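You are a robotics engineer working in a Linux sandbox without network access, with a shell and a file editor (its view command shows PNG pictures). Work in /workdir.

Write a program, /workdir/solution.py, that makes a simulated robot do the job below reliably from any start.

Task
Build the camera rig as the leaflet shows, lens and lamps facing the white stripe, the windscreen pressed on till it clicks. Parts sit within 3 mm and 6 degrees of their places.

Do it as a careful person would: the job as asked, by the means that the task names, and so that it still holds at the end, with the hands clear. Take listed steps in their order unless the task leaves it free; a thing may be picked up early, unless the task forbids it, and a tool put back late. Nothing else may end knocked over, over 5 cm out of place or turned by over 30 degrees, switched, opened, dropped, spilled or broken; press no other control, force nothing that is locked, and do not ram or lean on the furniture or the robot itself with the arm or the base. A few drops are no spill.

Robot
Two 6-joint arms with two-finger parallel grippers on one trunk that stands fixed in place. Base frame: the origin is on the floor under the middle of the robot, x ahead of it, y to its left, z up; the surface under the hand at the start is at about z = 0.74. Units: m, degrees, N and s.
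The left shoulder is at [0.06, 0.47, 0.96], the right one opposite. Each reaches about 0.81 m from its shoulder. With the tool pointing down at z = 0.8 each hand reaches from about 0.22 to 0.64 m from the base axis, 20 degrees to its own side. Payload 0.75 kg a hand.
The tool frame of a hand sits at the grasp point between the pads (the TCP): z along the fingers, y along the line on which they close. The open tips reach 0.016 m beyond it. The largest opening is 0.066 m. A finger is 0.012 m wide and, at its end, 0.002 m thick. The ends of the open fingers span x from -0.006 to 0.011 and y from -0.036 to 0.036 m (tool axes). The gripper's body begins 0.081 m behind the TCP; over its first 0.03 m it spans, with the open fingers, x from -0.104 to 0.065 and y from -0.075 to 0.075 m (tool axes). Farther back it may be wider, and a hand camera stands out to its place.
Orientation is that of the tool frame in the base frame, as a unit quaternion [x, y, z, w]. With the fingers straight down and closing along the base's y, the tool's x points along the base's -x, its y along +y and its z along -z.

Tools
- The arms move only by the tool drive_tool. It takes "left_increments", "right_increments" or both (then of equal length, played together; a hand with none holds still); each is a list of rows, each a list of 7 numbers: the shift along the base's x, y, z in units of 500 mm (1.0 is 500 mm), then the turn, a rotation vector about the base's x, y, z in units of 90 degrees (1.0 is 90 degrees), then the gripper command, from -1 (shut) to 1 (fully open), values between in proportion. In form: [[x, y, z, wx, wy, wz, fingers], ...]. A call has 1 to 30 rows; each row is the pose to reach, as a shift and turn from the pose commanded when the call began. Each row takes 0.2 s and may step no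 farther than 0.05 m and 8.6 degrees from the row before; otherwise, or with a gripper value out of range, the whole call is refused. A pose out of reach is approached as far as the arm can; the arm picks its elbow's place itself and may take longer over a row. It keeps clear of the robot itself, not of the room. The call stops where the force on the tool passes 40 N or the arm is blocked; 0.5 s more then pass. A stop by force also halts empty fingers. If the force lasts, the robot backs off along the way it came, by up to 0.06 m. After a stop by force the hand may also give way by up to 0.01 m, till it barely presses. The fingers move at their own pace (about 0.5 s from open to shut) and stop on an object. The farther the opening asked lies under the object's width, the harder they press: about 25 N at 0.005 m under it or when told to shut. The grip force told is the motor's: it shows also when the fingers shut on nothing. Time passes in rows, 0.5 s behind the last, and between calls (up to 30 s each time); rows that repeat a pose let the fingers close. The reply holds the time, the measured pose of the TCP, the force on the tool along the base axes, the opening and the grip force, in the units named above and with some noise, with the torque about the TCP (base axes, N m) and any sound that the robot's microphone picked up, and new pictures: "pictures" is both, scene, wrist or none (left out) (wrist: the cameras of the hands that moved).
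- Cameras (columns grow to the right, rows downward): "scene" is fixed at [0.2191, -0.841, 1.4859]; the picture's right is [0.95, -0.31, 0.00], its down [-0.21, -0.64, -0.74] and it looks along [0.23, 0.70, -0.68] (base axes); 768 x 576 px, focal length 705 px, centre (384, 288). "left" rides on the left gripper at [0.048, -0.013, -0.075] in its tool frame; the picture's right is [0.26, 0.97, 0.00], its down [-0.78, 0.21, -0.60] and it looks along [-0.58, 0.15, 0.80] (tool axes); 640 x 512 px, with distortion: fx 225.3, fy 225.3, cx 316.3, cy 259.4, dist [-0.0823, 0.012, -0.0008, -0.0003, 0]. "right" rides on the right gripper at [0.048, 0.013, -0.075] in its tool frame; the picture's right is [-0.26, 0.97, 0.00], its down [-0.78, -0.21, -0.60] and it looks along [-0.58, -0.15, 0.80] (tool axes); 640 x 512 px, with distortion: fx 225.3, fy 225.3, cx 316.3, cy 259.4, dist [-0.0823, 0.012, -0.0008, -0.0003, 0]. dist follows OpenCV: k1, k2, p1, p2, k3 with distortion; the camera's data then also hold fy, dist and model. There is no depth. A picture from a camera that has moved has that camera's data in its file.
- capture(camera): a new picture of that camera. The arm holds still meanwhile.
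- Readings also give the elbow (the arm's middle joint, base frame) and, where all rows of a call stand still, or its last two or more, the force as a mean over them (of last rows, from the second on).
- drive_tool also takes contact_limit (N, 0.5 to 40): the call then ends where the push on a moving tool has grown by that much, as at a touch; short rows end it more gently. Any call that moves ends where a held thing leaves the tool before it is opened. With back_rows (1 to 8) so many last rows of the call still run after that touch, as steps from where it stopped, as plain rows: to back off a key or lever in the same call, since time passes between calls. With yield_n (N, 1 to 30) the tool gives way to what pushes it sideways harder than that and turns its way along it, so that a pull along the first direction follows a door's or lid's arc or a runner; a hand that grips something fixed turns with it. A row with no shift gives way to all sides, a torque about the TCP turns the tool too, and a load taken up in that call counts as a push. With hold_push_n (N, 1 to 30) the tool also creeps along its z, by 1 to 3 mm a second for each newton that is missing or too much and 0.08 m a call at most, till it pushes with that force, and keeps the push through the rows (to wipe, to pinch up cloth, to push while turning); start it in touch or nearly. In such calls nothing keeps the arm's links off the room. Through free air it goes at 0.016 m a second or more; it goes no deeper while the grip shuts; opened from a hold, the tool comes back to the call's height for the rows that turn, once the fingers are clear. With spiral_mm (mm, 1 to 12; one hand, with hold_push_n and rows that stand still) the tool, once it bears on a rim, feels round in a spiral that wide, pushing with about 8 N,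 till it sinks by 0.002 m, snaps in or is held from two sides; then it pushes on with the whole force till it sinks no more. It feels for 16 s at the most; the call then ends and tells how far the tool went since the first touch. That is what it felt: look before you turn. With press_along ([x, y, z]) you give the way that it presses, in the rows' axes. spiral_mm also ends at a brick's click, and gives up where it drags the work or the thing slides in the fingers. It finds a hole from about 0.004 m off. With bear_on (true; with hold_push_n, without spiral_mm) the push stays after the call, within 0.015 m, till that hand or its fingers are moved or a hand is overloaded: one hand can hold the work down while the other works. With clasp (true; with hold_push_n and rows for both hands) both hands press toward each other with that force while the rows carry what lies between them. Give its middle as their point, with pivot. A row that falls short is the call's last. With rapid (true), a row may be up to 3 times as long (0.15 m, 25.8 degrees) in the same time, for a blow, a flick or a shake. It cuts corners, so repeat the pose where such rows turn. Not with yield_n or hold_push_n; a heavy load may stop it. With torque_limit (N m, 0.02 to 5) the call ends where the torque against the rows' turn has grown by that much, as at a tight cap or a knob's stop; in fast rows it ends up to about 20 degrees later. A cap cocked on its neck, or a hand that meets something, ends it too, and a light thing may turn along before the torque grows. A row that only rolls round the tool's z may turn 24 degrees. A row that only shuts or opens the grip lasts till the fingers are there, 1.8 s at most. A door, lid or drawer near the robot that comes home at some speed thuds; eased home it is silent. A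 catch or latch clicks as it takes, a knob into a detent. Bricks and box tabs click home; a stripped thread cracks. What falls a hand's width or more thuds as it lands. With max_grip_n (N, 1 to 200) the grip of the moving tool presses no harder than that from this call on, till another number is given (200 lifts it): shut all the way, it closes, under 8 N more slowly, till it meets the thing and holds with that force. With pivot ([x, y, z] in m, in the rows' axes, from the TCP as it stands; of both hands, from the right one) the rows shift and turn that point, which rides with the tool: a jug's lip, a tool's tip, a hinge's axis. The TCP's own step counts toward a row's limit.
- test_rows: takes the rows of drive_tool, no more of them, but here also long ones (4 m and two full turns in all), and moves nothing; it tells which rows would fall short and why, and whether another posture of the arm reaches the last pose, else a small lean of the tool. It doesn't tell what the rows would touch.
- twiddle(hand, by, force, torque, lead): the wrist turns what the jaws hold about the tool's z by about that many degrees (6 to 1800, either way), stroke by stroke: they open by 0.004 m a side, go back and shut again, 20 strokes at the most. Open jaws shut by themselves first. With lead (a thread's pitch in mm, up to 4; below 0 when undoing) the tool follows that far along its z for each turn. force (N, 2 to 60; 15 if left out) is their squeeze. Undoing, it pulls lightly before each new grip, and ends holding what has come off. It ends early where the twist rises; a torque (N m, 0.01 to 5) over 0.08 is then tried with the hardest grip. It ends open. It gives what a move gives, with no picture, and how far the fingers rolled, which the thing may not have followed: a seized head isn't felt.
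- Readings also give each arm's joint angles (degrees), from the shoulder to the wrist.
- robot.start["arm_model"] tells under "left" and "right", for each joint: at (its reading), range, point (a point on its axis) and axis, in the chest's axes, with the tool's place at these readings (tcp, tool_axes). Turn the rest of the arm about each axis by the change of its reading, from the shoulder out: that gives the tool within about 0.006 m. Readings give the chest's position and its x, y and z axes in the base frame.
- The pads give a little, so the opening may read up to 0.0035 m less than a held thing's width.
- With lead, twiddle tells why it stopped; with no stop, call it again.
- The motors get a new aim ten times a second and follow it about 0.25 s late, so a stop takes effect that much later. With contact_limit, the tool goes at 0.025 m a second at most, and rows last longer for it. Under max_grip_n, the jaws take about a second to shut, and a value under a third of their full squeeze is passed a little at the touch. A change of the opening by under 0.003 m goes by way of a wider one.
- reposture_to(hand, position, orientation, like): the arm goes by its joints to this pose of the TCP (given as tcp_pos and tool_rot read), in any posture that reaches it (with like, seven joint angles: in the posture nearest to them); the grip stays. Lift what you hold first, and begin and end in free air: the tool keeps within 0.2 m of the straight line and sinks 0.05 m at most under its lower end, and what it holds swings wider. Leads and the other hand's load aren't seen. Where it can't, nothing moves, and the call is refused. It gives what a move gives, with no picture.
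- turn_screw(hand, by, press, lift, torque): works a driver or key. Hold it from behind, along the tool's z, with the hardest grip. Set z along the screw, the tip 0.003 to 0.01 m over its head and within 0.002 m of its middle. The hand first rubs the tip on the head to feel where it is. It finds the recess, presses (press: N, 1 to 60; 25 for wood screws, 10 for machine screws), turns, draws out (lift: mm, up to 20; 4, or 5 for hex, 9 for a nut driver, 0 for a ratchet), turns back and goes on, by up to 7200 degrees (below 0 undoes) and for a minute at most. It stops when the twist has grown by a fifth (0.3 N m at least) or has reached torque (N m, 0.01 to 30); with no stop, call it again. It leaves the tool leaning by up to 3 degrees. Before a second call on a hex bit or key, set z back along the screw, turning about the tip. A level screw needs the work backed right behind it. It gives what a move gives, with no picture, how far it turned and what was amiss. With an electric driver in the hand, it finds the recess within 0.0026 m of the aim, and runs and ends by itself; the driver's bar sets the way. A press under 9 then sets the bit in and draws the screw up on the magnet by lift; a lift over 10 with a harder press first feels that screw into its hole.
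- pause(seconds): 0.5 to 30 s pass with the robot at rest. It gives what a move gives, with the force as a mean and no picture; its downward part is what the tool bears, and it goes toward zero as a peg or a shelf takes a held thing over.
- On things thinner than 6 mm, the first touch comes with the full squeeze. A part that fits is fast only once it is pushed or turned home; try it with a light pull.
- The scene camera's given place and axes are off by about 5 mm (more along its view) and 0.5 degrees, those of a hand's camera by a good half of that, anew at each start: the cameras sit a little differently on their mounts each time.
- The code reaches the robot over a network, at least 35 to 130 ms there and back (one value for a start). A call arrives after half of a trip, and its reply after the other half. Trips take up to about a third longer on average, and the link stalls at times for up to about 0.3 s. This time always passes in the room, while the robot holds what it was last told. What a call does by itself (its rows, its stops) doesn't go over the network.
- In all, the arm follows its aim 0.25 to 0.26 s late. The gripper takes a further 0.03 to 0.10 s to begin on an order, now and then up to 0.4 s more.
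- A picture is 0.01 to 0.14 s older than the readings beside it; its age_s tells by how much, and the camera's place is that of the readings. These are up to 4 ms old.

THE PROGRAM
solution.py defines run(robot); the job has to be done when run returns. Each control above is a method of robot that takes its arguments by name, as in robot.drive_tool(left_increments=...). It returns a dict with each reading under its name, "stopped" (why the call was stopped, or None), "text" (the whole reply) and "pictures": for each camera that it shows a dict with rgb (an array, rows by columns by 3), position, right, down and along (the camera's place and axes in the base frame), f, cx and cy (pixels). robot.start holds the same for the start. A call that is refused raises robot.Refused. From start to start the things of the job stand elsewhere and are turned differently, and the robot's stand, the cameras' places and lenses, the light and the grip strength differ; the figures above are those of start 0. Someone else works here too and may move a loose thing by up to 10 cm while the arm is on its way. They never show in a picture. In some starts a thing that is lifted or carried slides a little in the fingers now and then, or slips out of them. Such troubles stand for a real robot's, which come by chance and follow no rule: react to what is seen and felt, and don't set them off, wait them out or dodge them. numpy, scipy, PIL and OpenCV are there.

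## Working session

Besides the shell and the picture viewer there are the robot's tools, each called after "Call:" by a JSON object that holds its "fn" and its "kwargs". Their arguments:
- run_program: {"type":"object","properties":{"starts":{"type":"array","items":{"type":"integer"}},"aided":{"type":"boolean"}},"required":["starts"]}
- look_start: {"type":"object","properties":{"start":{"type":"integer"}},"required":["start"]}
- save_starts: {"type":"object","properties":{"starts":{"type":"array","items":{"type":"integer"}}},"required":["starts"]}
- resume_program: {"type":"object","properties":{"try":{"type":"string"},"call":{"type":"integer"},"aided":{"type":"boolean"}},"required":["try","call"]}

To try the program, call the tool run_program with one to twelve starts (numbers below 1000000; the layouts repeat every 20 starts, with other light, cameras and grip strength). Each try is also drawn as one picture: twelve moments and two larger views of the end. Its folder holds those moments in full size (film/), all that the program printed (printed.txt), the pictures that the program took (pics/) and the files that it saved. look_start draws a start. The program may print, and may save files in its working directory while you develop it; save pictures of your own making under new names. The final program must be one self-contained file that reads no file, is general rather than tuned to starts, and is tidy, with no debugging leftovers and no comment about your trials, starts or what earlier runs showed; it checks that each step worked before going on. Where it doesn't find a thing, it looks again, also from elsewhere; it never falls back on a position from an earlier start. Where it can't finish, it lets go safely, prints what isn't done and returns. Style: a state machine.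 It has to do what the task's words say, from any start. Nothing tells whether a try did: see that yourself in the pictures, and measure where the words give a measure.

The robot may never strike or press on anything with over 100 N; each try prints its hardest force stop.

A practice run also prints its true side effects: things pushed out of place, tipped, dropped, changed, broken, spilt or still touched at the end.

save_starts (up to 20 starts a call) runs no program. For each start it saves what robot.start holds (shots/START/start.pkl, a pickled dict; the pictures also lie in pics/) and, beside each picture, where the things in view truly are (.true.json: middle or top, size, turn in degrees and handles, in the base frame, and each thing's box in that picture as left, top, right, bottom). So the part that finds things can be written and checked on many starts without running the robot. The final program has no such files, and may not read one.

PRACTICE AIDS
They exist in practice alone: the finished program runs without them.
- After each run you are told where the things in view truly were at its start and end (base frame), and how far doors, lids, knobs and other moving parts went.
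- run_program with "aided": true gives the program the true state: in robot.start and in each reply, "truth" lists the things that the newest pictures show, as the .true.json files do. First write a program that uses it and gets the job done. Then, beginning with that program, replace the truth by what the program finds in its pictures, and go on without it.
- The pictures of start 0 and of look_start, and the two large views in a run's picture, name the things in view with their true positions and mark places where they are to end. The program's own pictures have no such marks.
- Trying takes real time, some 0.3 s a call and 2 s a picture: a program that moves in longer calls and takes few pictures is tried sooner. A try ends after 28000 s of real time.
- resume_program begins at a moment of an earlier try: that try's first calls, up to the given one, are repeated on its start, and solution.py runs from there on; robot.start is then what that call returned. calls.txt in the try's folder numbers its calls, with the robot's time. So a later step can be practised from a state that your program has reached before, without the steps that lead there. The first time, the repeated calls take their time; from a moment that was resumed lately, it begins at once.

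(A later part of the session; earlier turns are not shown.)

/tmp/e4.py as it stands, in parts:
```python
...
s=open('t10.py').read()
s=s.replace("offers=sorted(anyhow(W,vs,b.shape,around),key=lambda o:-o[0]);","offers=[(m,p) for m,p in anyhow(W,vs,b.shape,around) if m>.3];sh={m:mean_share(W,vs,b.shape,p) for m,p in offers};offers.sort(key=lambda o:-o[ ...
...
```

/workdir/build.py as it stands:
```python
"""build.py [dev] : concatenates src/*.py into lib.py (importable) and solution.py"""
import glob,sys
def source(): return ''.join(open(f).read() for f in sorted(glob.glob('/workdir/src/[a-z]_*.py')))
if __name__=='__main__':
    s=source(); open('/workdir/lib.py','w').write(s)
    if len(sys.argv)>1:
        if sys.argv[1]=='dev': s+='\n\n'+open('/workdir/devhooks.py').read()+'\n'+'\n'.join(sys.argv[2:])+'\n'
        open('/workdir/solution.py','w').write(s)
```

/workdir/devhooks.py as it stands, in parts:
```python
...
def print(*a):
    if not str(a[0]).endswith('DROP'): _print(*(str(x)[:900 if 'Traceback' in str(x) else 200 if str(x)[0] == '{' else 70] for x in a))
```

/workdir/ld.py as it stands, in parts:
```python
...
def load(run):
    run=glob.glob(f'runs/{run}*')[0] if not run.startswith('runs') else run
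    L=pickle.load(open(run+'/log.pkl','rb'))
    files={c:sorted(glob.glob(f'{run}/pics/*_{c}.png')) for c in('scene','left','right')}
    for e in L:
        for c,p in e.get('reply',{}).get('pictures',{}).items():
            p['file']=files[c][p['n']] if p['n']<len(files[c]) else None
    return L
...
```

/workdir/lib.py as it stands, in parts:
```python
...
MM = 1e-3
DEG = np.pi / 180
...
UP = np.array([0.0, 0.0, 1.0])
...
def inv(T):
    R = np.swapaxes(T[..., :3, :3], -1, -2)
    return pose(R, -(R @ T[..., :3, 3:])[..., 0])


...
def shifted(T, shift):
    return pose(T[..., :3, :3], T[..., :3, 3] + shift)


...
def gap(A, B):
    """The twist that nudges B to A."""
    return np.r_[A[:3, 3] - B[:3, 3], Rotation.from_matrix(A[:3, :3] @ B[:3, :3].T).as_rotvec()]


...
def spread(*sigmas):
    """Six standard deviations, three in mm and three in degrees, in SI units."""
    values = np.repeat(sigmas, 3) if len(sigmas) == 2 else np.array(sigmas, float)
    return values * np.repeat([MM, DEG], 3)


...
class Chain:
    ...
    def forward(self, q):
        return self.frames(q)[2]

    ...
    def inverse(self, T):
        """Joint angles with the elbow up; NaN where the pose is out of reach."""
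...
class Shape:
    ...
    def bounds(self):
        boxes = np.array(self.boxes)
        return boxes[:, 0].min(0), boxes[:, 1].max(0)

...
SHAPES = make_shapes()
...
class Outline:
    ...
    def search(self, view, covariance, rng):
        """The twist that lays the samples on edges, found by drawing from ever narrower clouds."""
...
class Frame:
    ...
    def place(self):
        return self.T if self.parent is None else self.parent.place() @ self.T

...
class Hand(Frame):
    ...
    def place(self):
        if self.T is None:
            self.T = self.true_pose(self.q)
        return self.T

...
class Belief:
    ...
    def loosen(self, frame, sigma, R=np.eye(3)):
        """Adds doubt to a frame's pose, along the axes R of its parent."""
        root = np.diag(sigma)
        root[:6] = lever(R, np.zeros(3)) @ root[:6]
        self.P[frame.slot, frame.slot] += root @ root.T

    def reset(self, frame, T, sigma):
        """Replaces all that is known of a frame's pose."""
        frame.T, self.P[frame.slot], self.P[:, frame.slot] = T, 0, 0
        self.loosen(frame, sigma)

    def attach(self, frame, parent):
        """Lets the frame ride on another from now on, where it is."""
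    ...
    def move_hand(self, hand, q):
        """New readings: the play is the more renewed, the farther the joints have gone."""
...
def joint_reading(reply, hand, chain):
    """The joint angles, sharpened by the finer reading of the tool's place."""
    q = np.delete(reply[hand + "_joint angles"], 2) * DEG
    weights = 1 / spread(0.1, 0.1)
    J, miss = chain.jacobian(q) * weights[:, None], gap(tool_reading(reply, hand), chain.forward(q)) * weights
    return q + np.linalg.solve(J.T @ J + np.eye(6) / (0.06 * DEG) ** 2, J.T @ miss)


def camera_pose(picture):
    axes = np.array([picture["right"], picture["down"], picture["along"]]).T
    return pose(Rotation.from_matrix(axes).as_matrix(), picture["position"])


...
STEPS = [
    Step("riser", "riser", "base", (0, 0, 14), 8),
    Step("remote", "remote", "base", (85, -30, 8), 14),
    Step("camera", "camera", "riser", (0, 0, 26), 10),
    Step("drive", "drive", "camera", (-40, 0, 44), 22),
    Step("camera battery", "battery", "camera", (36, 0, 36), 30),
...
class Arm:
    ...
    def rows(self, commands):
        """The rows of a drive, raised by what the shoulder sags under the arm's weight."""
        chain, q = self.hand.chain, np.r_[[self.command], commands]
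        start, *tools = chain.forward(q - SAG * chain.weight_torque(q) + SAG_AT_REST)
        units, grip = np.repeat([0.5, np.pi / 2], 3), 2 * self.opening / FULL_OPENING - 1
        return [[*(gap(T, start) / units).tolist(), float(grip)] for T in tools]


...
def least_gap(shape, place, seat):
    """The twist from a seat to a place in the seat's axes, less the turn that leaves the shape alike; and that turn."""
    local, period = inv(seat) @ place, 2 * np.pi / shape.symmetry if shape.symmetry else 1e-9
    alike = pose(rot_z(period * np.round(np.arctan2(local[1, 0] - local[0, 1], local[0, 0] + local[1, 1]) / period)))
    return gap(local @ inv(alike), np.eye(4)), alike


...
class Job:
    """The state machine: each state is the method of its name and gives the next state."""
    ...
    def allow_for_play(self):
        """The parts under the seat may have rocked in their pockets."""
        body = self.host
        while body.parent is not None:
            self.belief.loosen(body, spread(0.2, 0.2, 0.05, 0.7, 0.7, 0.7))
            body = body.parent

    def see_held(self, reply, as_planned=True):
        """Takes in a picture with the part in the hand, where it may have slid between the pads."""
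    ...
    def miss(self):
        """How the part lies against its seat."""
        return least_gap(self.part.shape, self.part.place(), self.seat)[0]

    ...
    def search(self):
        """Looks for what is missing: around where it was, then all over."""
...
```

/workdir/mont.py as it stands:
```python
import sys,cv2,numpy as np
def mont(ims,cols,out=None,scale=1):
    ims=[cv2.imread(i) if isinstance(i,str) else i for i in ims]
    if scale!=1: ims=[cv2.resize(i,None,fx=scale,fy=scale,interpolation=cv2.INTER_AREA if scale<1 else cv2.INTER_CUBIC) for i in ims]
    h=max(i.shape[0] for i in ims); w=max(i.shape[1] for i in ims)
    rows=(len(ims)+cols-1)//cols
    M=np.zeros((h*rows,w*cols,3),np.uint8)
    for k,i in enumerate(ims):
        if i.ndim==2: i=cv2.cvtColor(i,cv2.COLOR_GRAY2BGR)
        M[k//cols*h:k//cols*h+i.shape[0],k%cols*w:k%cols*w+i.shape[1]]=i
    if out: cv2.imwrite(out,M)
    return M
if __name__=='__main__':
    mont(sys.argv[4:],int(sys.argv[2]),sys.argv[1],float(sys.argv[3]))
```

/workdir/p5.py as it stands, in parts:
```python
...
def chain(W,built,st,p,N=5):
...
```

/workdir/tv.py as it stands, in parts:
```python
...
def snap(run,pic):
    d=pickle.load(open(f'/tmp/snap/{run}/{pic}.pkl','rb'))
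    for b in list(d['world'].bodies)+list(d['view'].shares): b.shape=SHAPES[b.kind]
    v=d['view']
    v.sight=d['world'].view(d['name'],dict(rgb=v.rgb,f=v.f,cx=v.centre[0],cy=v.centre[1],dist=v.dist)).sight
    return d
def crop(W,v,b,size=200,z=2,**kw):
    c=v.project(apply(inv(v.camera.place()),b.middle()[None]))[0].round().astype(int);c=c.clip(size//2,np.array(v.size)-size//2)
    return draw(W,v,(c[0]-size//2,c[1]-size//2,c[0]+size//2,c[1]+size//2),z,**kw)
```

```bash
cd /workdir; ls runs/025_start301 && ls runs/025_start301/pics | tail -40 | tr '\n' ' '; tail -45 runs/025_start301/calls.txt | cut -c1-200; cat ld.py
```

```text
calls.txt
film
film.png
pics
printed.txt
solution.py
348_right.json 348_right.png 349_right.json 349_right.png 352_right.json 352_right.png 353_right.json 353_right.png 354_right.json 354_right.png 355_right.json 355_right.png 367_right.json 367_right.png 369_left.json 369_left.png 370_left.json 370_left.png 373_left.json 373_left.png 375_left.json 375_left.png 378_left.json 378_left.png 379_left.json 379_left.png 381_left.json 381_left.png 386_left.json 386_left.png 387_left.json 387_left.png 396_left.json 396_left.png 399_scene.json 399_scene.png 400_left.json 400_left.png 400_right.json 400_right.png 313 774.3 s drive_tool
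314 775.2 s drive_tool
315 776.0 s drive_tool
316 777.0 s drive_tool
317 778.1 s drive_tool
318 779.3 s drive_tool
319 780.5 s drive_tool
320 781.7 s drive_tool
321 782.6 s drive_tool
322 783.8 s drive_tool
323 785.9 s drive_tool
324 790.9 s drive_tool
325 793.4 s drive_tool
326 796.0 s drive_tool
327 797.4 s drive_tool
328 798.6 s drive_tool
329 800.6 s drive_tool
330 807.5 s drive_tool
331 809.7 s drive_tool
332 813.6 s drive_tool
333 815.0 s drive_tool
334 816.5 s drive_tool
335 819.0 s drive_tool
336 821.3 s drive_tool
337 823.2 s drive_tool
338 824.0 s drive_tool
339 825.0 s drive_tool
340 825.8 s drive_tool
341 826.9 s drive_tool
342 829.0 s drive_tool
343 830.8 s drive_tool
344 831.8 s drive_tool
345 832.6 s drive_tool
346 833.8 s drive_tool
347 835.0 s drive_tool
348 836.1 s drive_tool
349 836.9 s drive_tool
350 838.2 s drive_tool
351 840.2 s drive_tool
352 845.6 s drive_tool
353 847.2 s drive_tool
354 847.4 s capture
355 850.8 s drive_tool
356 855.1 s drive_tool
357 857.9 s drive_tool
import pickle,glob,cv2,numpy as np
np.set_printoptions(precision=3,suppress=True,linewidth=170)
def load(run):
    run=glob.glob(f'runs/{run}*')[0] if not run.startswith('runs') else run
    L=pickle.load(open(run+'/log.pkl','rb'))
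    files={c:sorted(glob.glob(f'{run}/pics/*_{c}.png')) for c in('scene','left','right')}
    for e in L:
        for c,p in e.get('reply',{}).get('pictures',{}).items():
            p['file']=files[c][p['n']] if p['n']<len(files[c]) else None
    return L
def rgb(p): return cv2.imread(p['file'])[...,::-1].copy()
```

View /workdir/runs/025_start301/film.png

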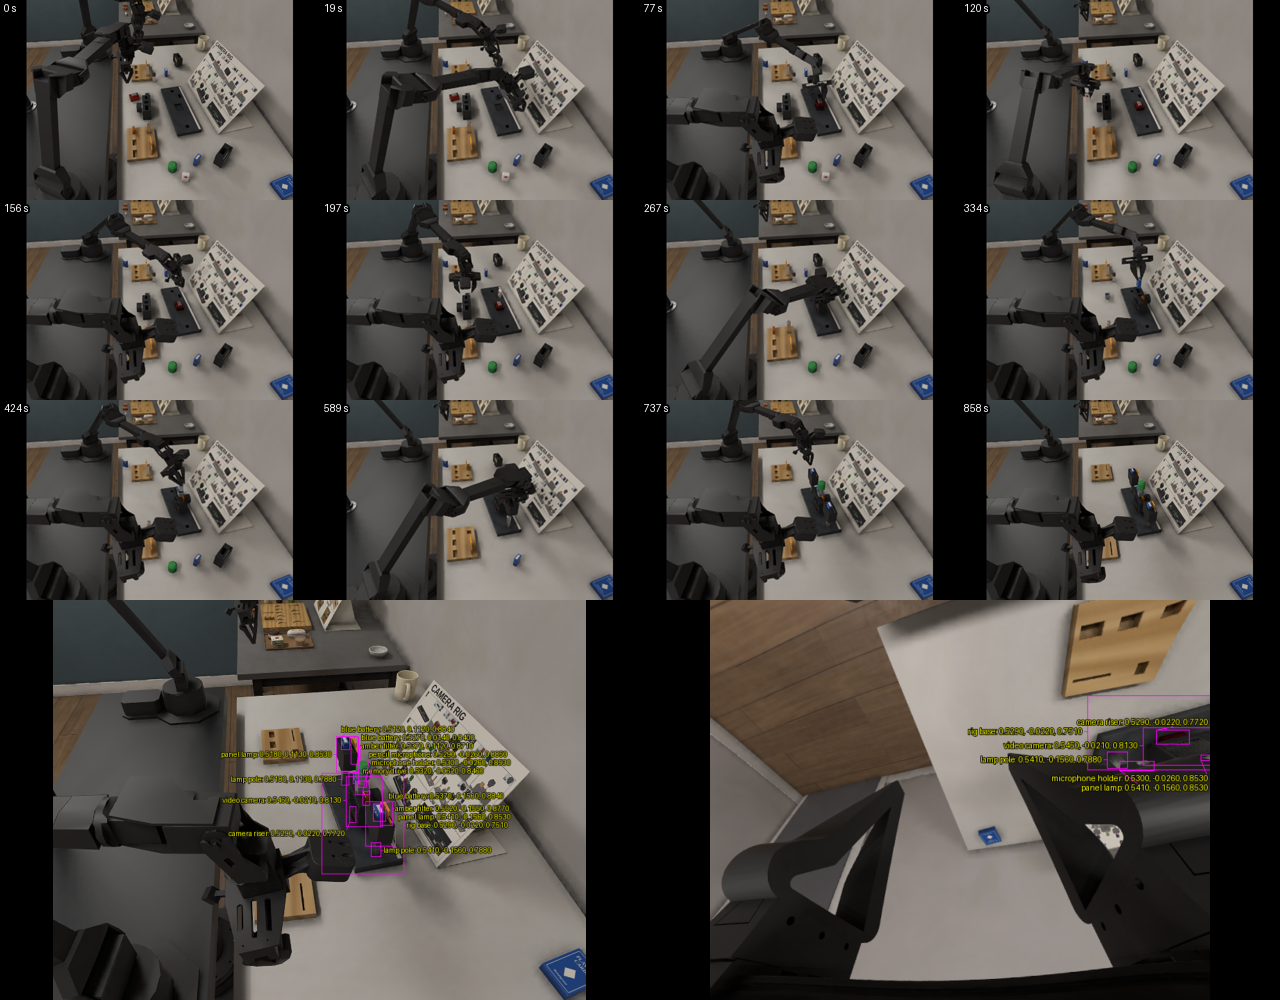

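```bash
cd /workdir && python - <<'E'
import cv2,numpy as np
d='runs/025_start301/pics/'
names=['370','373','375','378','379','381','386','387','396','400']
tiles=[]
for n in names:
    im=cv2.imread(d+n+'_left.png')
    c=im[110:400,150:470] if n!='400' else im[60:350,150:470]
    c=cv2.resize(c,None,fx=1.25,fy=1.25,interpolation=cv2.INTER_CUBIC)
    c=np.clip((c/255.)**0.7*255,0,255).astype(np.uint8)
    cv2.putText(c,n,(5,20),0,0.7,(0,255,255),2);tiles.append(c)
tiles+= [np.zeros_like(tiles[0])]*2
cv2.imwrite('v/a.png',np.vstack([np.hstack(tiles[i:i+4]) for i in (0,4,8)]))
E
cat runs/025_start301/pics/396_left.json | head -c 900; grep -n -B2 -A14 '"filter"' src/b_shapes.py | head -90
```

```text
{"position": [0.5173, 0.1357, 1.0461], "right": [0.3648, -0.9203, 0.1414], "down": [-0.9038, -0.3135, 0.2912], "along": [-0.2236, -0.234, -0.9461], "f": 225.3, "cx": 316.3, "cy": 259.4, "fy": 225.3, "dist": [-0.0823, 0.012, -0.0008, -0.0003, 0], "model": "radial", "age_s": 0.086}261-        "windscreen": Shape(0).tube(ring(18, 0), ring(18, 33), "green").tube(ring(18, 33), ring(11, 40), "green"),
262-        "pole": Shape(4).box(16.1, 16.1, 0, 85, "pale", 1.6),
263:        "filter": Shape(2).box(68, 3, 0, 54, "amber").box(30, 6, 54, 70, "amber", 1.0),
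264-    }
265-
266-
267-SHAPES = make_shapes()
268-
269-# What stands in the racks: kind and the place of its foot.
270:RACK_STOCK = {"left rack": (("pole", (50, 40, 6)), ("filter", (-40, 40, 6))),
271:              "right rack": (("pole", (-50, 40, 6)), ("filter", (40, 40, 6)), ("drive", (-58.5, -30.5, 6)))}
272-STOCK = {"base": 1, "left rack": 1, "right rack": 1, "leaflet": 1, "camera": 1, "lamp": 2, "riser": 1, "windscreen": 1,
273:         "battery": 3, "holder": 1, "microphone": 1, "remote": 1, "pole": 2, "filter": 2, "drive": 1}
274-
275-# A finger in the tool's axes with its pad at y = 0: two convex hulls, and its sharp edges.
276-FINGER_HULLS = (
277-    np.array([[-1, -0.3, 17], [12, -0.3, 17], [-1, 2.5, 17], [12, 2.5, 17],
278-              [-22, 5, -40], [23, 3, -42], [-22, 12, -40], [-13, 24, -42], [19, 24, -42]]) * MM,
279-    np.array([[-22, 5, -40], [23, 3, -42], [28, 4, -48], [30, 5, -57], [22, 6, -75], [-22, 6, -62], [-19, 6, -75],
280-              [23, 24, -42], [28, 25, -48], [30, 26, -57], [20, 33, -75], [-15, 33, -75]]) * MM)
281-PAD = np.array([4, 0, 5]) * MM      # middle of what the pads touch
282-FINGER = Shape().solid(FINGER_HULLS[0] / MM).solid(FINGER_HULLS[1] / MM)
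283-FINGER_EDGES = np.array([[[10.9, 0.55, 16.4], [1.45, 0.28, 15.75]], [[-1.13, 0.14, 15.55], [-20.7, 5.52, -38.8]],
284-                         [[9.29, 1.24, 13.9], [16.2, 15.7, -20.0]]])
285-
286-
287-def sphere_grid(xs, ys, zs, radius):
```

View /workdir/v/a.png

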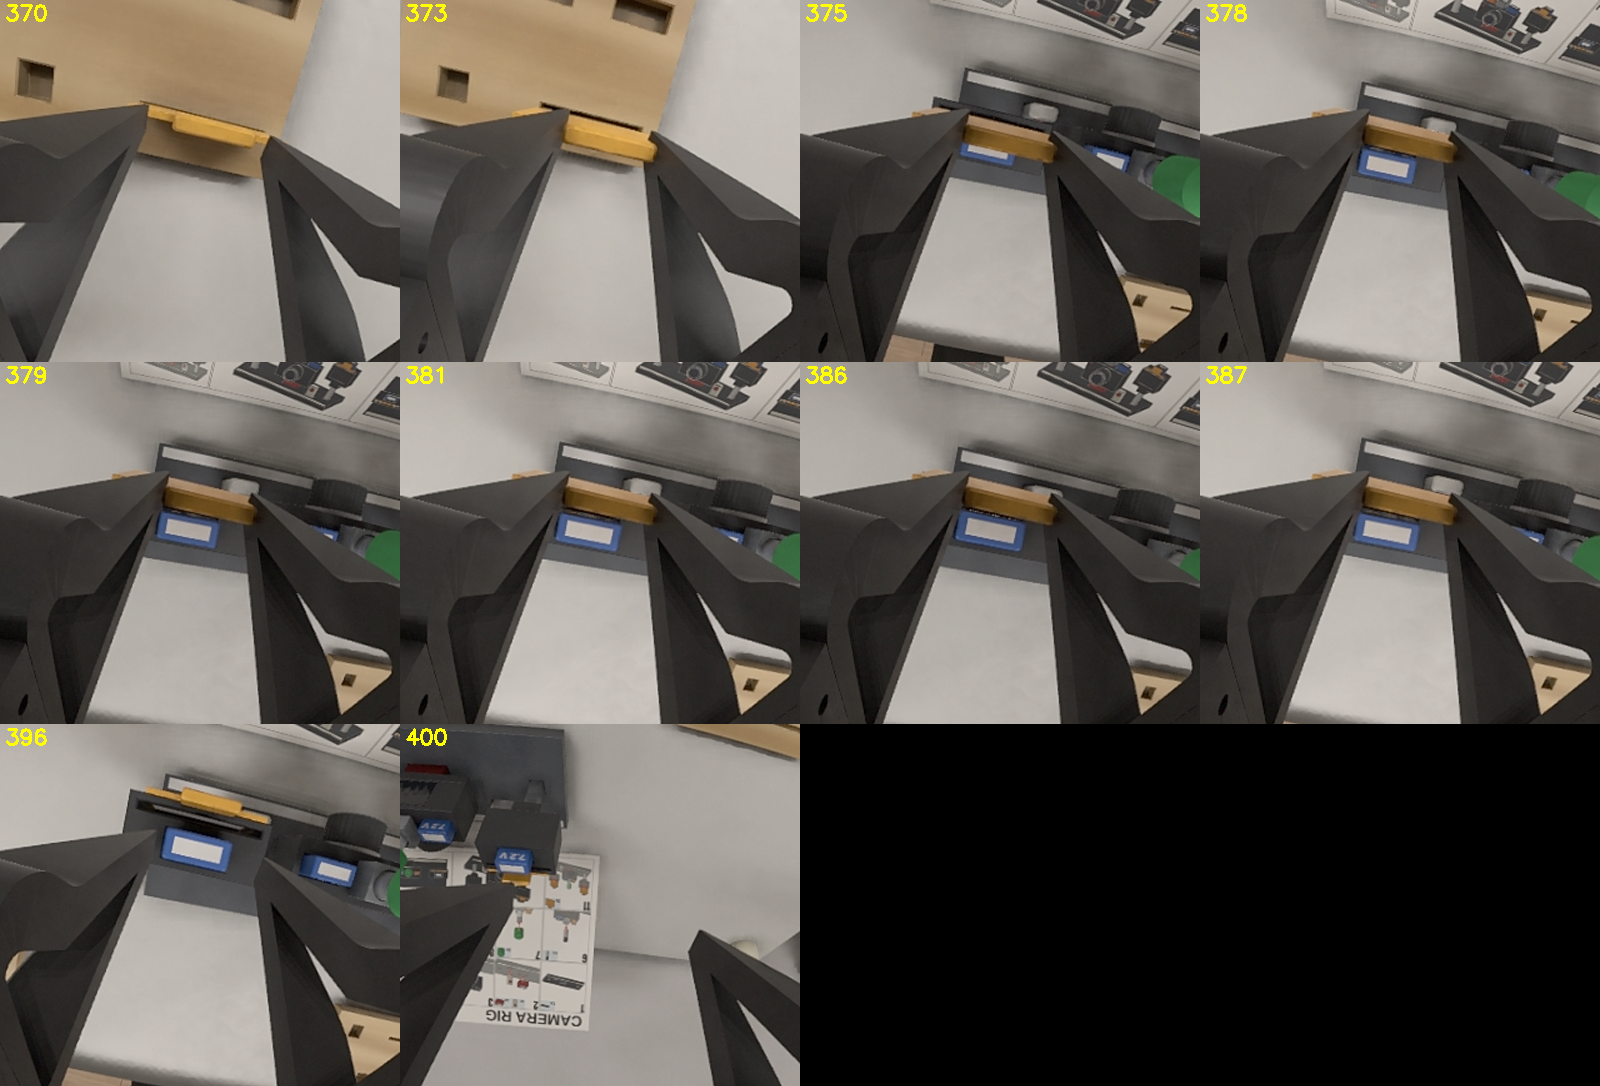

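```bash
cd /workdir && cat > z1.py <<'E'
"""z1.py RUNGLOBS : how far off parts appear at the check (foot, top)"""
import sys,glob,re,numpy as np,collections
from lib import SHAPES,STEPS
kind={s.name:s.kind for s in STEPS};rows=collections.defaultdict(list)
for g in sys.argv[1:]:
  for f in sorted(glob.glob(f'runs/{g}*/trace.txt')):
    k=last=None;looks=0
    for l in open(f):
        if ' == ' in l:
            t=l.split(' == ')[1]; k=next(kind[n] for n in sorted(kind,key=len,reverse=True) if t.startswith(n));last=None
        if 'press_home -> CHECK' in l: first=None;looks=0
        m=re.search(r'see \S+ seat ([-\d. ]+)\| ?(.*)',l)
        if m:
            last=np.array(m[1].split(),float);looks+=1;sh=m[2]
        if 'check -> CHOOSE' in l and last is not None:
            h=SHAPES[k].bounds[1][2]*1e3;top=last[:2]+h*np.radians([last[4],-last[3]])
            rows[k].append((np.abs(top).max(),np.abs(last[:2]).max(),last[2],np.abs(last[3:5]).max(),abs(last[5]),looks,f[5:17],sh))
for k,r in rows.items():
    a=np.array([x[:6] for x in r]);print('%-11s n%3d'%(k,len(a)),' top',np.percentile(a[:,0],[50,95,100]).round(1),'foot',np.percentile(a[:,1],[50,95,100]).round(1),'z',np.percentile(a[:,2],[0,50,100]).round(1),'tilt',np.percentile(a[:,3],[50,95,100]).round(1),'yaw',a[:,4].max(),'relook',int((a[:,5]>1).sum()),max(r)[6])
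E
python z1.py 021 022 023 024; python build.py dev "MAX_CLOCK=2000"
```

```text
riser       n 48  top [0.6 1.2 1.6] foot [0.6 1.1 1.3] z [-1.   0.   1.3] tilt [0.8 1.5 2.1] yaw 1.2 relook 0 021_start204
remote      n 48  top [0.5 1.1 1.4] foot [0.4 1.  1.4] z [-0.6  0.4  1.6] tilt [0.4 1.3 2.3] yaw 0.8 relook 0 021_start204
camera      n 48  top [0.7 1.1 1.4] foot [0.7 1.3 1.3] z [-0.8  0.   0.7] tilt [0.6 1.2 1.2] yaw 1.0 relook 3 022_start212
drive       n 47  top [0.9 1.5 1.7] foot [0.2 0.4 0.5] z [-0.3  0.8  3.1] tilt [1.  1.7 1.9] yaw 1.5 relook 0 022_start223
battery     n137  top [0.4 1.  1.6] foot [0.2 0.5 0.6] z [-0.5  0.8  3.3] tilt [0.4 1.1 1.8] yaw 0.7 relook 0 022_start222
holder      n 46  top [0.4 0.7 0.9] foot [0.3 0.6 0.9] z [-0.6  0.3  0.9] tilt [0.7 1.2 1.4] yaw 2.2 relook 0 021_start201
microphone  n 44  top [2.3 3.4 3.6] foot [0.6 0.9 1. ] z [-2.2 -0.4  0.8] tilt [1.6 2.5 2.6] yaw 0.0 relook 0 021_start209
windscreen  n 45  top [0.7 1.2 2. ] foot [0.6 1.  1.4] z [-0.9  0.   1.3] tilt [0.3 0.8 1.1] yaw 0.0 relook 4 023_start246
pole        n 95  top [0.8 2.3 3.6] foot [0.2 0.4 0.9] z [-1.   0.9  3.5] tilt [0.6 1.5 2.3] yaw 1.0 relook 6 021_start208
lamp        n 94  top [0.5 1.  1.2] foot [0.3 0.5 0.7] z [-0.2  0.7  2. ] tilt [0.5 1.  1.3] yaw 0.8 relook 3 021_start209
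filter      n 93  top [0.7 1.8 2.7] foot [0.3 0.5 0.7] z [-0.8  0.2  1.9] tilt [0.6 1.4 2. ] yaw 0.9 relook 0 023_start257
```

Call:
{"fn": "run_program", "kwargs": {"starts": [301], "aided": true}}

```text
start 301: the program ran to its end; ended at 841 s after 326 calls; force stops 0; side effects: none; picture: runs/026_start301/film.png
truly, at the start (base frame, m): rig base middle [0.529, -0.022, 0.751], turned 95.0 degrees; camera riser middle [0.299, 0.099, 0.758], turned -165.0 degrees; video camera middle [0.344, -0.01, 0.773], turned -94.0 degrees; blue battery middle [0.257, 0.438, 0.764], turned -39.0 degrees; memory drive middle [0.285, -0.154, 0.768], turned -91.0 degrees; microphone holder middle [0.373, 0.091, 0.757], turned -179.0 degrees; pencil microphone middle [0.428, 0.243, 0.772], turned 138.0 degrees; shutter remote middle [0.47, -0.409, 0.768], turned -15.0 degrees; lamp pole middle [0.395, 0.29, 0.788], turned -90.0 degrees; panel lamp middle [0.609, 0.404, 0.777], turned -80.0 degrees; amber filter middle [0.394, 0.38, 0.781], turned -90.0 degrees; blue battery middle [0.511, 0.297, 0.764], turned -87.0 degrees; lamp pole middle [0.355, -0.163, 0.788], turned -91.0 degrees; panel lamp middle [0.641, -0.347, 0.777], turned 41.0 degrees; amber filter middle [0.355, -0.253, 0.781], turned -91.0 degrees; blue battery middle [0.535, -0.341, 0.764], turned -138.0 degrees
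truly, at the end (base frame, m): rig base middle [0.529, -0.022, 0.751], turned 95.0 degrees; camera riser middle [0.529, -0.022, 0.772], turned -85.0 degrees; video camera middle [0.544, -0.021, 0.813], turned 95.0 degrees; blue battery middle [0.513, 0.112, 0.884], turned 95.0 degrees; memory drive middle [0.532, -0.063, 0.846], turned -85.0 degrees; microphone holder middle [0.529, -0.026, 0.853], turned -175.0 degrees; pencil microphone middle [0.528, -0.026, 0.885], turned 27.0 degrees; shutter remote middle [0.552, 0.066, 0.776], turned 95.0 degrees; lamp pole middle [0.518, 0.113, 0.788], turned -85.0 degrees; panel lamp middle [0.518, 0.113, 0.853], turned 93.0 degrees; amber filter middle [0.529, 0.113, 0.877], turned 93.0 degrees; blue battery middle [0.525, 0.013, 0.84], turned -85.0 degrees; lamp pole middle [0.541, -0.156, 0.788], turned 5.0 degrees; panel lamp middle [0.541, -0.156, 0.853], turned 95.0 degrees; amber filter middle [0.552, -0.156, 0.877], turned -85.0 degrees; blue battery middle [0.536, -0.157, 0.884], turned -85.0 degrees
left pole: stopped in row 7 (right hand): the held thing left the tool
The rig is built.
clock 841 calls 326 real 1252 cpu 282 mem 301 {'remote': 1, 'camera': 1, 'left pole': 2}
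```

```bash
cd /workdir && export OMP_NUM_THREADS=1 OPENBLAS_NUM_THREADS=1 && ./after.sh q >/dev/null; awk '/== right filter/{p=1} p' runs/026_start301/trace.txt | cut -c1-120 | head -40; grep -E "== (left|right) filter" runs/*_start*/trace.txt | grep -E "02[1-4]_" | awk '{print $8,$9,$10,$12,$14}' | sort | uniq -c | sort -k1 -n -r | head -0; timeout 560 python rp.py 026_start301; ls /tmp/snap/026_start301 | wc -l; cat sv4.py; cat src/d_belief.py
```

```text
300 784 == right filter filter left cost 3.0 seats lean 18>20 w 30
301 788   travel 13 tool 166.7 -882.7 -194.2 2.1 -27.9 -1.2 | F 3.5 -0.2 1.8 w 38.1
302 791   travel 8 tool -1.1 0.8 -58.5 -0.0 -0.4 0.3 | F -3.8 1.2 0.5 w 43.1
302 791     see l68 tool -1.2 0.7 -58.7 -0.2 -0.5 0.4 | fil88
303 793   travel 6 tool -0.2 -1.6 -10.9 -0.0 -0.1 0.2 | F 0.8 0.0 1.7 w 43.1
303 793     see l69 tool -0.0 -1.8 -10.9 -0.2 0.1 0.3 | fil73
304 794   creep 2 tool 0.1 -0.4 -0.3 -0.3 -0.3 -0.1 | F -0.1 0.4 1.9 w 43.1
304 794 approach -> GRASP
305 796   grip 2 tool 0.1 -0.2 0.3 -0.3 -0.2 -0.2 | F -1.6 0.1 4.1 w 29.1
306 798   travel 6 inhand 0.1 0.0 -0.2 -0.0 0.2 -0.0 | F 0.0 0.1 -2.7 w 29.1
306 798     see l70 inhand 0.3 0.2 0.6 0.3 -3.0 0.4 | fil88
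306 798 grasp -> CARRY
308 806   travel 27 miss -1.4 2.5 72.7 0.7 -0.5 -0.4 | F 7.3 -5.8 1.6 w 29.1
308 806     see l71 miss -1.0 3.0 73.5 -2.6 -0.8 -0.1 | lam81 rem0 fil94
308 806 carry -> INSERT
309 808   travel 4 miss 1.4 -1.0 58.5 -0.1 0.0 0.1 | F -5.9 5.6 -1.4 w 29.1
309 808     see l72 miss 1.5 -1.3 59.8 0.4 0.0 0.2 | lam83 rem0 fil77
310 812   creep 3 miss 0.2 -0.7 52.5 0.6 0.2 0.1 | F -0.4 -1.4 1.8 w 29.1
310 812     see l73 miss 0.3 -0.9 53.7 0.8 0.7 0.1 | lam80 rem0 fil75
311 814   creep 1 miss 0.1 -0.0 51.2 1.0 0.7 0.0 | F 1.4 0.0 1.3 w 29.1
312 815   creep 2 miss 0.5 0.6 39.2 1.1 0.6 -0.3 | F 2.0 -1.1 1.4 w 29.1
312 815 insert -> PRESS_HOME
313 816   slide 3 miss 1.0 0.7 27.5 1.1 0.7 -0.5 | F -1.5 -0.4 1.3 w 29.1
314 817   slide 3 miss 0.4 0.5 12.8 1.1 0.8 -0.6 | F 0.8 -0.9 1.9 w 29.1
315 818   slide 2 miss 0.2 -2.2 4.7 0.4 1.0 -0.4 | F 0.7 -1.4 5.2 w 29.1
316 819   slide 1 miss -0.6 -4.5 4.1 -0.2 1.2 -0.6 | F 0.5 -0.4 9.6 w 29.1
317 820   push 1 miss 0.7 -3.2 3.7 0.1 0.9 -0.4 | F -0.7 1.1 7.6 w 29.1
317 820 press_home -> CHECK
318 821   push 1 miss 0.2 -3.1 4.2 0.1 1.0 -0.4 | F -3.3 3.2 -0.3 w 29.1
319 822   grip 2 seat 0.0 0.0 2.1 0.0 0.0 0.0 | F -2.8 2.8 -0.8 w 38.0
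320 824   travel 5 seat 0.0 0.0 2.1 0.0 0.0 0.0 | F 1.9 -1.4 -2.3 w 38.0
320 824     see l74 seat -0.3 -0.1 -0.4 0.4 0.1 -0.0 | lam78 fil85
320 824 check -> CHOOSE
320 824 choose -> INSPECT
322 831   travel 25  | F 3.7 1.8 0.2 w 38.0
324 835   travel 10  | F -2.3 3.0 -1.6 w 65.9
324 835 inspect -> CHOOSE
324 835 choose -> FINISH
325 839   travel 10  | F 2.8 -0.3 1.5 w 65.9
326 841   travel 10  | F 2.5 0.3 0.3 w 65.9
left pole: stopped in row 7 (right hand): the held thing left the tool
The rig is built.
clock 841 calls 326 real 246 cpu 246 mem 309 {'remote': 1, 'camera': 1, 'left pole': 2}
129
"""sv4.py RUN size zoom pics : crops round the part at work"""
from tv import *
import sys
ims=[];size,z=int(sys.argv[2]),int(sys.argv[3])
for n in sys.argv[4:]:
    run=sys.argv[1]
    if ':' in n: run,n=n.split(':')
    d=snap(run,n.rstrip('-'));W,v=d['world'],d['view'];b=d['part'];kw=dict(mask=False,bodies=[Body('drive',pose(p=(9,9,9)))]) if n[-1]=='-' else {}
    ims.append(crop(W,v,b,size,z,**kw));cv2.putText(ims[-1],n,(4,14),0,.5,(0,255,255),1)
mont(ims,min(len(ims),max(1,1290//ims[0].shape[1])),'v/a.png')


# ---------------------------------------------------------------- what is believed, and how surely

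class Frame:
    """A pose relative to a parent frame, or to the base frame, with six error states in the filter."""

    def __init__(self, T, parent=None):
        self.T, self.parent, self.slot = T, parent, None

    def place(self):
        return self.T if self.parent is None else self.parent.place() @ self.T

    def own_lever(self):
        return lever(np.eye(3) if self.parent is None else self.parent.place()[:3, :3], self.place()[:3, 3])

    def jacobian(self, states):
        """Twist about the base frame's origin per error state."""
        J = np.zeros((6, states)) if self.parent is None else self.parent.jacobian(states)
        J[:, self.slot] = self.own_lever()
        return J

    def correct(self, error):
        self.T = nudge(self.T, error)

    def rides_on(self, frame):
        return self.parent is not None and (self.parent is frame or self.parent.rides_on(frame))


class Body(Frame):
    """A thing in the room."""

    def __init__(self, kind, T, parent=None):
        super().__init__(T, parent)
        self.kind, self.shape = kind, SHAPES[kind]

    def middle(self):
        return apply(self.place(), self.shape.centre)


class Hand(Frame):
    """Where a hand truly is for a reading: the arm's foot, the joints' zeros, gains and sag, and some play."""

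    PLAY = spread(0.8, 0.3)
    SIGMA = np.r_[PLAY, spread(2.0, 0.5), np.array([0.8, 1.0, 1.2, 2.0, 2.5, 2.0]) * DEG,
                  np.array([0, 0.1, 0.2, 0.8, 1.0, 0.5]) * DEG, np.full(6, 0.004)]
    MID_POSTURE = np.array([45, 15, 85, 0, 75, 0]) * DEG

    def __init__(self, chain, q):
        super().__init__(None)
        self.chain, self.q, self.errors = chain, q, np.zeros(len(self.SIGMA))

    def joint_error(self, q):
        zero, sag, gain = self.errors[12:].reshape(3, 6)
        return zero + sag * self.chain.weight_torque(q) + gain * (q - self.MID_POSTURE)

    def foot(self):
        shoulder = pose(p=self.chain.shoulder)
        return nudge(shoulder, self.errors[6:12]) @ inv(shoulder)

    def true_pose(self, q):
        return nudge(self.foot() @ self.chain.forward(q + self.joint_error(q)), self.errors[:6])

    def reading_for(self, T):
        """The joint readings at which the hand is truly at T; NaN where that is out of reach."""
        q = self.chain.inverse(inv(self.foot()) @ nudge(T, -self.errors[:6]))
        return q - self.joint_error(q - self.errors[12:18])

    def place(self):
        if self.T is None:
            self.T = self.true_pose(self.q)
        return self.T

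    def jacobian(self, states):
        at_tcp = lever(np.eye(3), self.place()[:3, 3])
        J = np.zeros((6, states))
        joints = at_tcp @ self.chain.jacobian(self.q)
        J[:, self.slot] = np.c_[at_tcp, lever(np.eye(3), self.chain.shoulder), joints,
                                joints * self.chain.weight_torque(self.q), joints * (self.q - self.MID_POSTURE)]
        return J

    def correct(self, error):
        self.errors, self.T = self.errors + error, None


class Belief:
    """The filter over all frames."""

    def __init__(self):
        self.frames, self.P = [], np.zeros((0, 0))

    def add(self, frame, sigma):
        frame.slot = slice(len(self.P), len(self.P) + len(sigma))
        self.frames.append(frame)
        self.P = np.pad(self.P, (0, len(sigma)))
        self.loosen(frame, sigma)
        return frame

    def remove(self, frame):
        self.P = np.delete(np.delete(self.P, frame.slot, 0), frame.slot, 1)
        self.frames.remove(frame)
        start = 0
        for other in self.frames:
            other.slot = slice(start, start + other.slot.stop - other.slot.start)
            start = other.slot.stop

    def loosen(self, frame, sigma, R=np.eye(3)):
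        """Adds doubt to a frame's pose, along the axes R of its parent."""
        root = np.diag(sigma)
        root[:6] = lever(R, np.zeros(3)) @ root[:6]
        self.P[frame.slot, frame.slot] += root @ root.T

    def reset(self, frame, T, sigma):
        """Replaces all that is known of a frame's pose."""
        frame.T, self.P[frame.slot], self.P[:, frame.slot] = T, 0, 0
        self.loosen(frame, sigma)

    def attach(self, frame, parent):
        """Lets the frame ride on another from now on, where it is."""
        J, place = frame.jacobian(len(self.P)), frame.place()
        frame.parent, frame.T = parent, place
        if parent is not None:
            J, frame.T = J - parent.jacobian(len(self.P)), inv(parent.place()) @ place
        rows = np.linalg.solve(frame.own_lever(), J)
        self.P[frame.slot] = rows @ self.P
        self.P[:, frame.slot] = self.P @ rows.T

    def snapshot(self, frame):
        """A frame that stays where the given one is now."""
        copy = self.add(Frame(np.eye(4), frame), np.zeros(6))
        self.attach(copy, None)
        return copy

    def move_hand(self, hand, q):
        """New readings: the play is the more renewed, the farther the joints have gone."""
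        kept = np.exp(-norm(q - hand.q) / 0.6)
        play = slice(hand.slot.start, hand.slot.start + 6)
        self.P[play] *= kept
        self.P[:, play] *= kept
        self.P[play, play] += np.diag(Hand.PLAY ** 2) * (1 - kept ** 2)
        hand.errors[:6] *= kept
        hand.q, hand.T = q, None

    def relative(self, frame, other, point):
        """Twist of a frame against another per error state, about a point and in the other's axes."""
        J = frame.jacobian(len(self.P)) - other.jacobian(len(self.P))
        return np.linalg.solve(lever(other.place()[:3, :3], point), J)

    def covariance(self, frame, other, point):
        A = self.relative(frame, other, point)
        return A @ self.P @ A.T

    def update(self, linearise, information, pull=np.zeros(6)):
        """Takes in a measured twist; linearise() gives what is left of it, and its Jacobian."""
        applied = np.zeros(len(self.P))
        for _ in range(4):
            residual, A = linearise()
            K = self.P @ A.T
            blend = np.linalg.inv(np.eye(6) + information @ A @ K)
            step = K @ blend @ (pull + information @ (residual + A @ applied)) - applied
            for frame in self.frames:
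                if step[frame.slot].any():
                    frame.correct(step[frame.slot])
            applied += step
            if norm((A @ step)[3:]) < 1 * DEG:
                break
        self.P -= K @ blend @ information @ K.T
        self.P = (self.P + self.P.T) / 2

    def pin(self, frame, T, sigma, R=np.eye(3)):
        """Takes in that a frame's pose is T within sigma, along the axes R of its parent."""
        A = np.zeros((6, len(self.P)))
        A[:, frame.slot] = np.eye(6)
        root = lever(R, np.zeros(3)) / sigma
        self.update(lambda: (gap(T, frame.T), A), root @ root.T)
```

```bash
cd /workdir && cat tv.py | head -70 && cat > z2.py <<'E'
"""z2.py : feeds the pictures of 025_start301's last step into the state of 026_start301"""
from tv import *
import json,sys,types
from ld import load
U=np.repeat([1e3,1/DEG],3)
L=load('026_start301');st=L[0]['reply']
d=snap('026_start301','l69');W=d['world']
job=Job.__new__(Job);job.world=W;job.belief=W.belief;job.name='left';job.part=part=d['part'];job.step=next(s for s in STEPS if s.name=='right filter');job.way=d['way'];job.built=d['built'];job.views=[]
hand=W.hands['left'];mount=inv(hand.chain.forward(joint_reading(st,'left',hand.chain)))@camera_pose(st['pictures']['left'])
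def go(n,w):
    p=json.load(open(f'runs/025_start301/pics/{n}_left.json'));p['rgb']=cv2.imread(f'runs/025_start301/pics/{n}_left.png')[...,::-1].copy()
    W.belief.move_hand(hand,hand.chain.inverse(camera_pose(p)@inv(mount)));W.openings['left']=w*MM
    return {'pictures':{'left':p}}
ims=[]
see=job.see
def seen(*a,**k):
    global v
    v=see(*a,**k);return v
job.see=seen
def show(n):
    print(n,'miss',(job.miss()*U).round(1),'inhand',(gap(part.T,inv(job.way.tool))*U).round(1) if job.holding else '',{b.kind[:3]:int(100*s) for b,s in v.shares.items() if b is part or b is job.host})
    ims.append(crop(W,v,part,150,3));cv2.putText(ims[-1],str(n),(4,14),0,.5,(0,255,255),1)
W.belief.loosen(part,spread(1.,1.));job.see(go(370,43.1));show(370)
r=go(373,29.1);job.held_width=29.1*MM
W.belief.attach(part,hand);W.belief.reset(part,inv(job.way.tool),spread(1.0,0.7,1.0,0.7,1.5,0.7));job.first_hold=part.T;job.held_share=1.
job.see_held(r,False);show(373);job.way.tool=inv(part.T);job.held_share=1.
for n in (375,378,379,381,386,387):
    try: job.see_held(go(n,29.1))
    except Setback as e: print(e);job.way.tool=inv(part.T);job.held_share=1.
    show(n)
r=go(396,38);alike=least_gap(part.shape,part.place(),job.seat)[1]
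W.belief.attach(part,job.host);W.belief.reset(part,shifted(job.step.seat,1*MM*UP)@alike,spread(1,1,2.5,2,2,2));job.allow_for_play()
job.see(r,doubtful=[part]);show(396)
mont(ims,3,'v/a.png')
E
export OMP_NUM_THREADS=1 OPENBLAS_NUM_THREADS=1; python z2.py
```

```text
# test helpers on logged runs
import os,time,json,pickle,glob
os.system('python /workdir/build.py')
from lib import *
import lib
from ld import load,rgb
from mont import mont
NAMES={'rig base':'base','camera riser':'riser','video camera':'camera','blue battery':'battery','memory drive':'drive','microphone holder':'holder','pencil microphone':'microphone','shutter remote':'remote','lamp pole':'pole','panel lamp':'lamp','amber filter':'filter','green windscreen':'windscreen'}
def replies(run):
    L=load(run);out=[]
    for e in L:
        r=e.get('reply')
        if r is None: continue
        for c,p in r['pictures'].items(): p['rgb']=rgb(p) if p['file'] else None
        out.append(r)
    return out
def tpose(t):
    k=NAMES[t['name']];R=rot_z(t['yaw']*DEG);p=np.array([*t['centre'][:2],t['foot_top_z'][0]])
    if k=='camera': p+=R@[0,.015,0]
    return k,pose(R,p)
def truths(R):
    T={}
    for r in R:
        for t in r.get('truth',[]):
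            if t['name'] in NAMES and not any(n==t['name'] and norm(np.subtract(c,t['centre']))<.01 for n,c in T): T[(t['name'],tuple(t['centre']))]=t
    B=[tpose(t) for t in T.values() if t['tilt']<5]
    for k,P in list(B):
        if k=='pole':
            n='left rack' if P[1,3]>0.02 else 'right rack';B.append((n,P@pose(p=-np.array(RACK_STOCK[n][0][1])*MM)))
    return B
def draw(W,v,box=None,z=2,mask=True,bodies=None):
    im=(255*(v.rgb[...,::-1]/220.).clip(0,1)**.6).astype(np.uint8)
    if mask: im[v.sight<30]=im[v.sight<30]*[1,.9,.8]+[0,0,25]
    im=cv2.resize(im,None,fx=z,fy=z,interpolation=cv2.INTER_CUBIC)
    for b in bodies or W.bodies:
        o=W.outline(v,b.shape,b.place(),[b])
        if o is None: continue
        for u in (v.project(o.points)+.5)*z-.5: cv2.circle(im,(int(round(u[0])),int(round(u[1]))),1 if z>2 else 0,(0,0,255) if z>2 else (0,255,0),-1)
    return im if box is None else im[box[1]*z:box[3]*z,box[0]*z:box[2]*z]
U=np.repeat([1e3,1/DEG],3)
def snap(run,pic):
    d=pickle.load(open(f'/tmp/snap/{run}/{pic}.pkl','rb'))
    for b in list(d['world'].bodies)+list(d['view'].shares): b.shape=SHAPES[b.kind]
    v=d['view']
    v.sight=d['world'].view(d['name'],dict(rgb=v.rgb,f=v.f,cx=v.centre[0],cy=v.centre[1],dist=v.dist)).sight
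    return d
def crop(W,v,b,size=200,z=2,**kw):
    c=v.project(apply(inv(v.camera.place()),b.middle()[None]))[0].round().astype(int);c=c.clip(size//2,np.array(v.size)-size//2)
    return draw(W,v,(c[0]-size//2,c[1]-size//2,c[0]+size//2,c[1]+size//2),z,**kw)
370 miss [276.4 113.4 -97.3  -2.2  -0.1  -3.6] inhand  {'fil': 77}
373 miss [279.  112.4 -60.2  -6.   -0.2  -4. ] inhand [-4.   0.4  8.   0.1 -4.  -0. ] {'fil': 83}
the part has slid in the fingers
375 miss [-1.8  9.5 78.   2.3 -0.7 -0.8] inhand [ 0.  0. -0.  0.  0.  0.] {'lam': 80, 'fil': 97}
378 miss [-0.2 -0.3 72.   0.2 -0.2 -0.6] inhand [ 0.  -0.  -0.1 -0.   0.  -0. ] {'lam': 63, 'fil': 96}
379 miss [-0.7  0.5 60.  -0.3 -0.3 -1.9] inhand [ 0.  -0.1 -0.1 -0.   0.  -0. ] {'lam': 57, 'fil': 98}
381 miss [-0.6  0.2 52.7 -0.3 -0.3 -1.5] inhand [ 0.1 -0.1 -0.2 -0.   0.  -0. ] {'lam': 58, 'fil': 95}
386 miss [ 0.9 -6.2 44.3 -0.4  0.7 -0.8] inhand [ 0.1 -0.1 -0.3 -0.   0.  -0. ] {'lam': 28, 'fil': 97}
387 miss [-1.1  0.4 52.3  1.2 -0.8 -0.9] inhand [ 0.1 -0.1 -0.3 -0.   0.  -0. ] {'lam': 50, 'fil': 97}
396 miss [ 0.2 -0.3  0.2 -0.3  0.5 -0.6] inhand  {'lam': 77, 'fil': 66}
```

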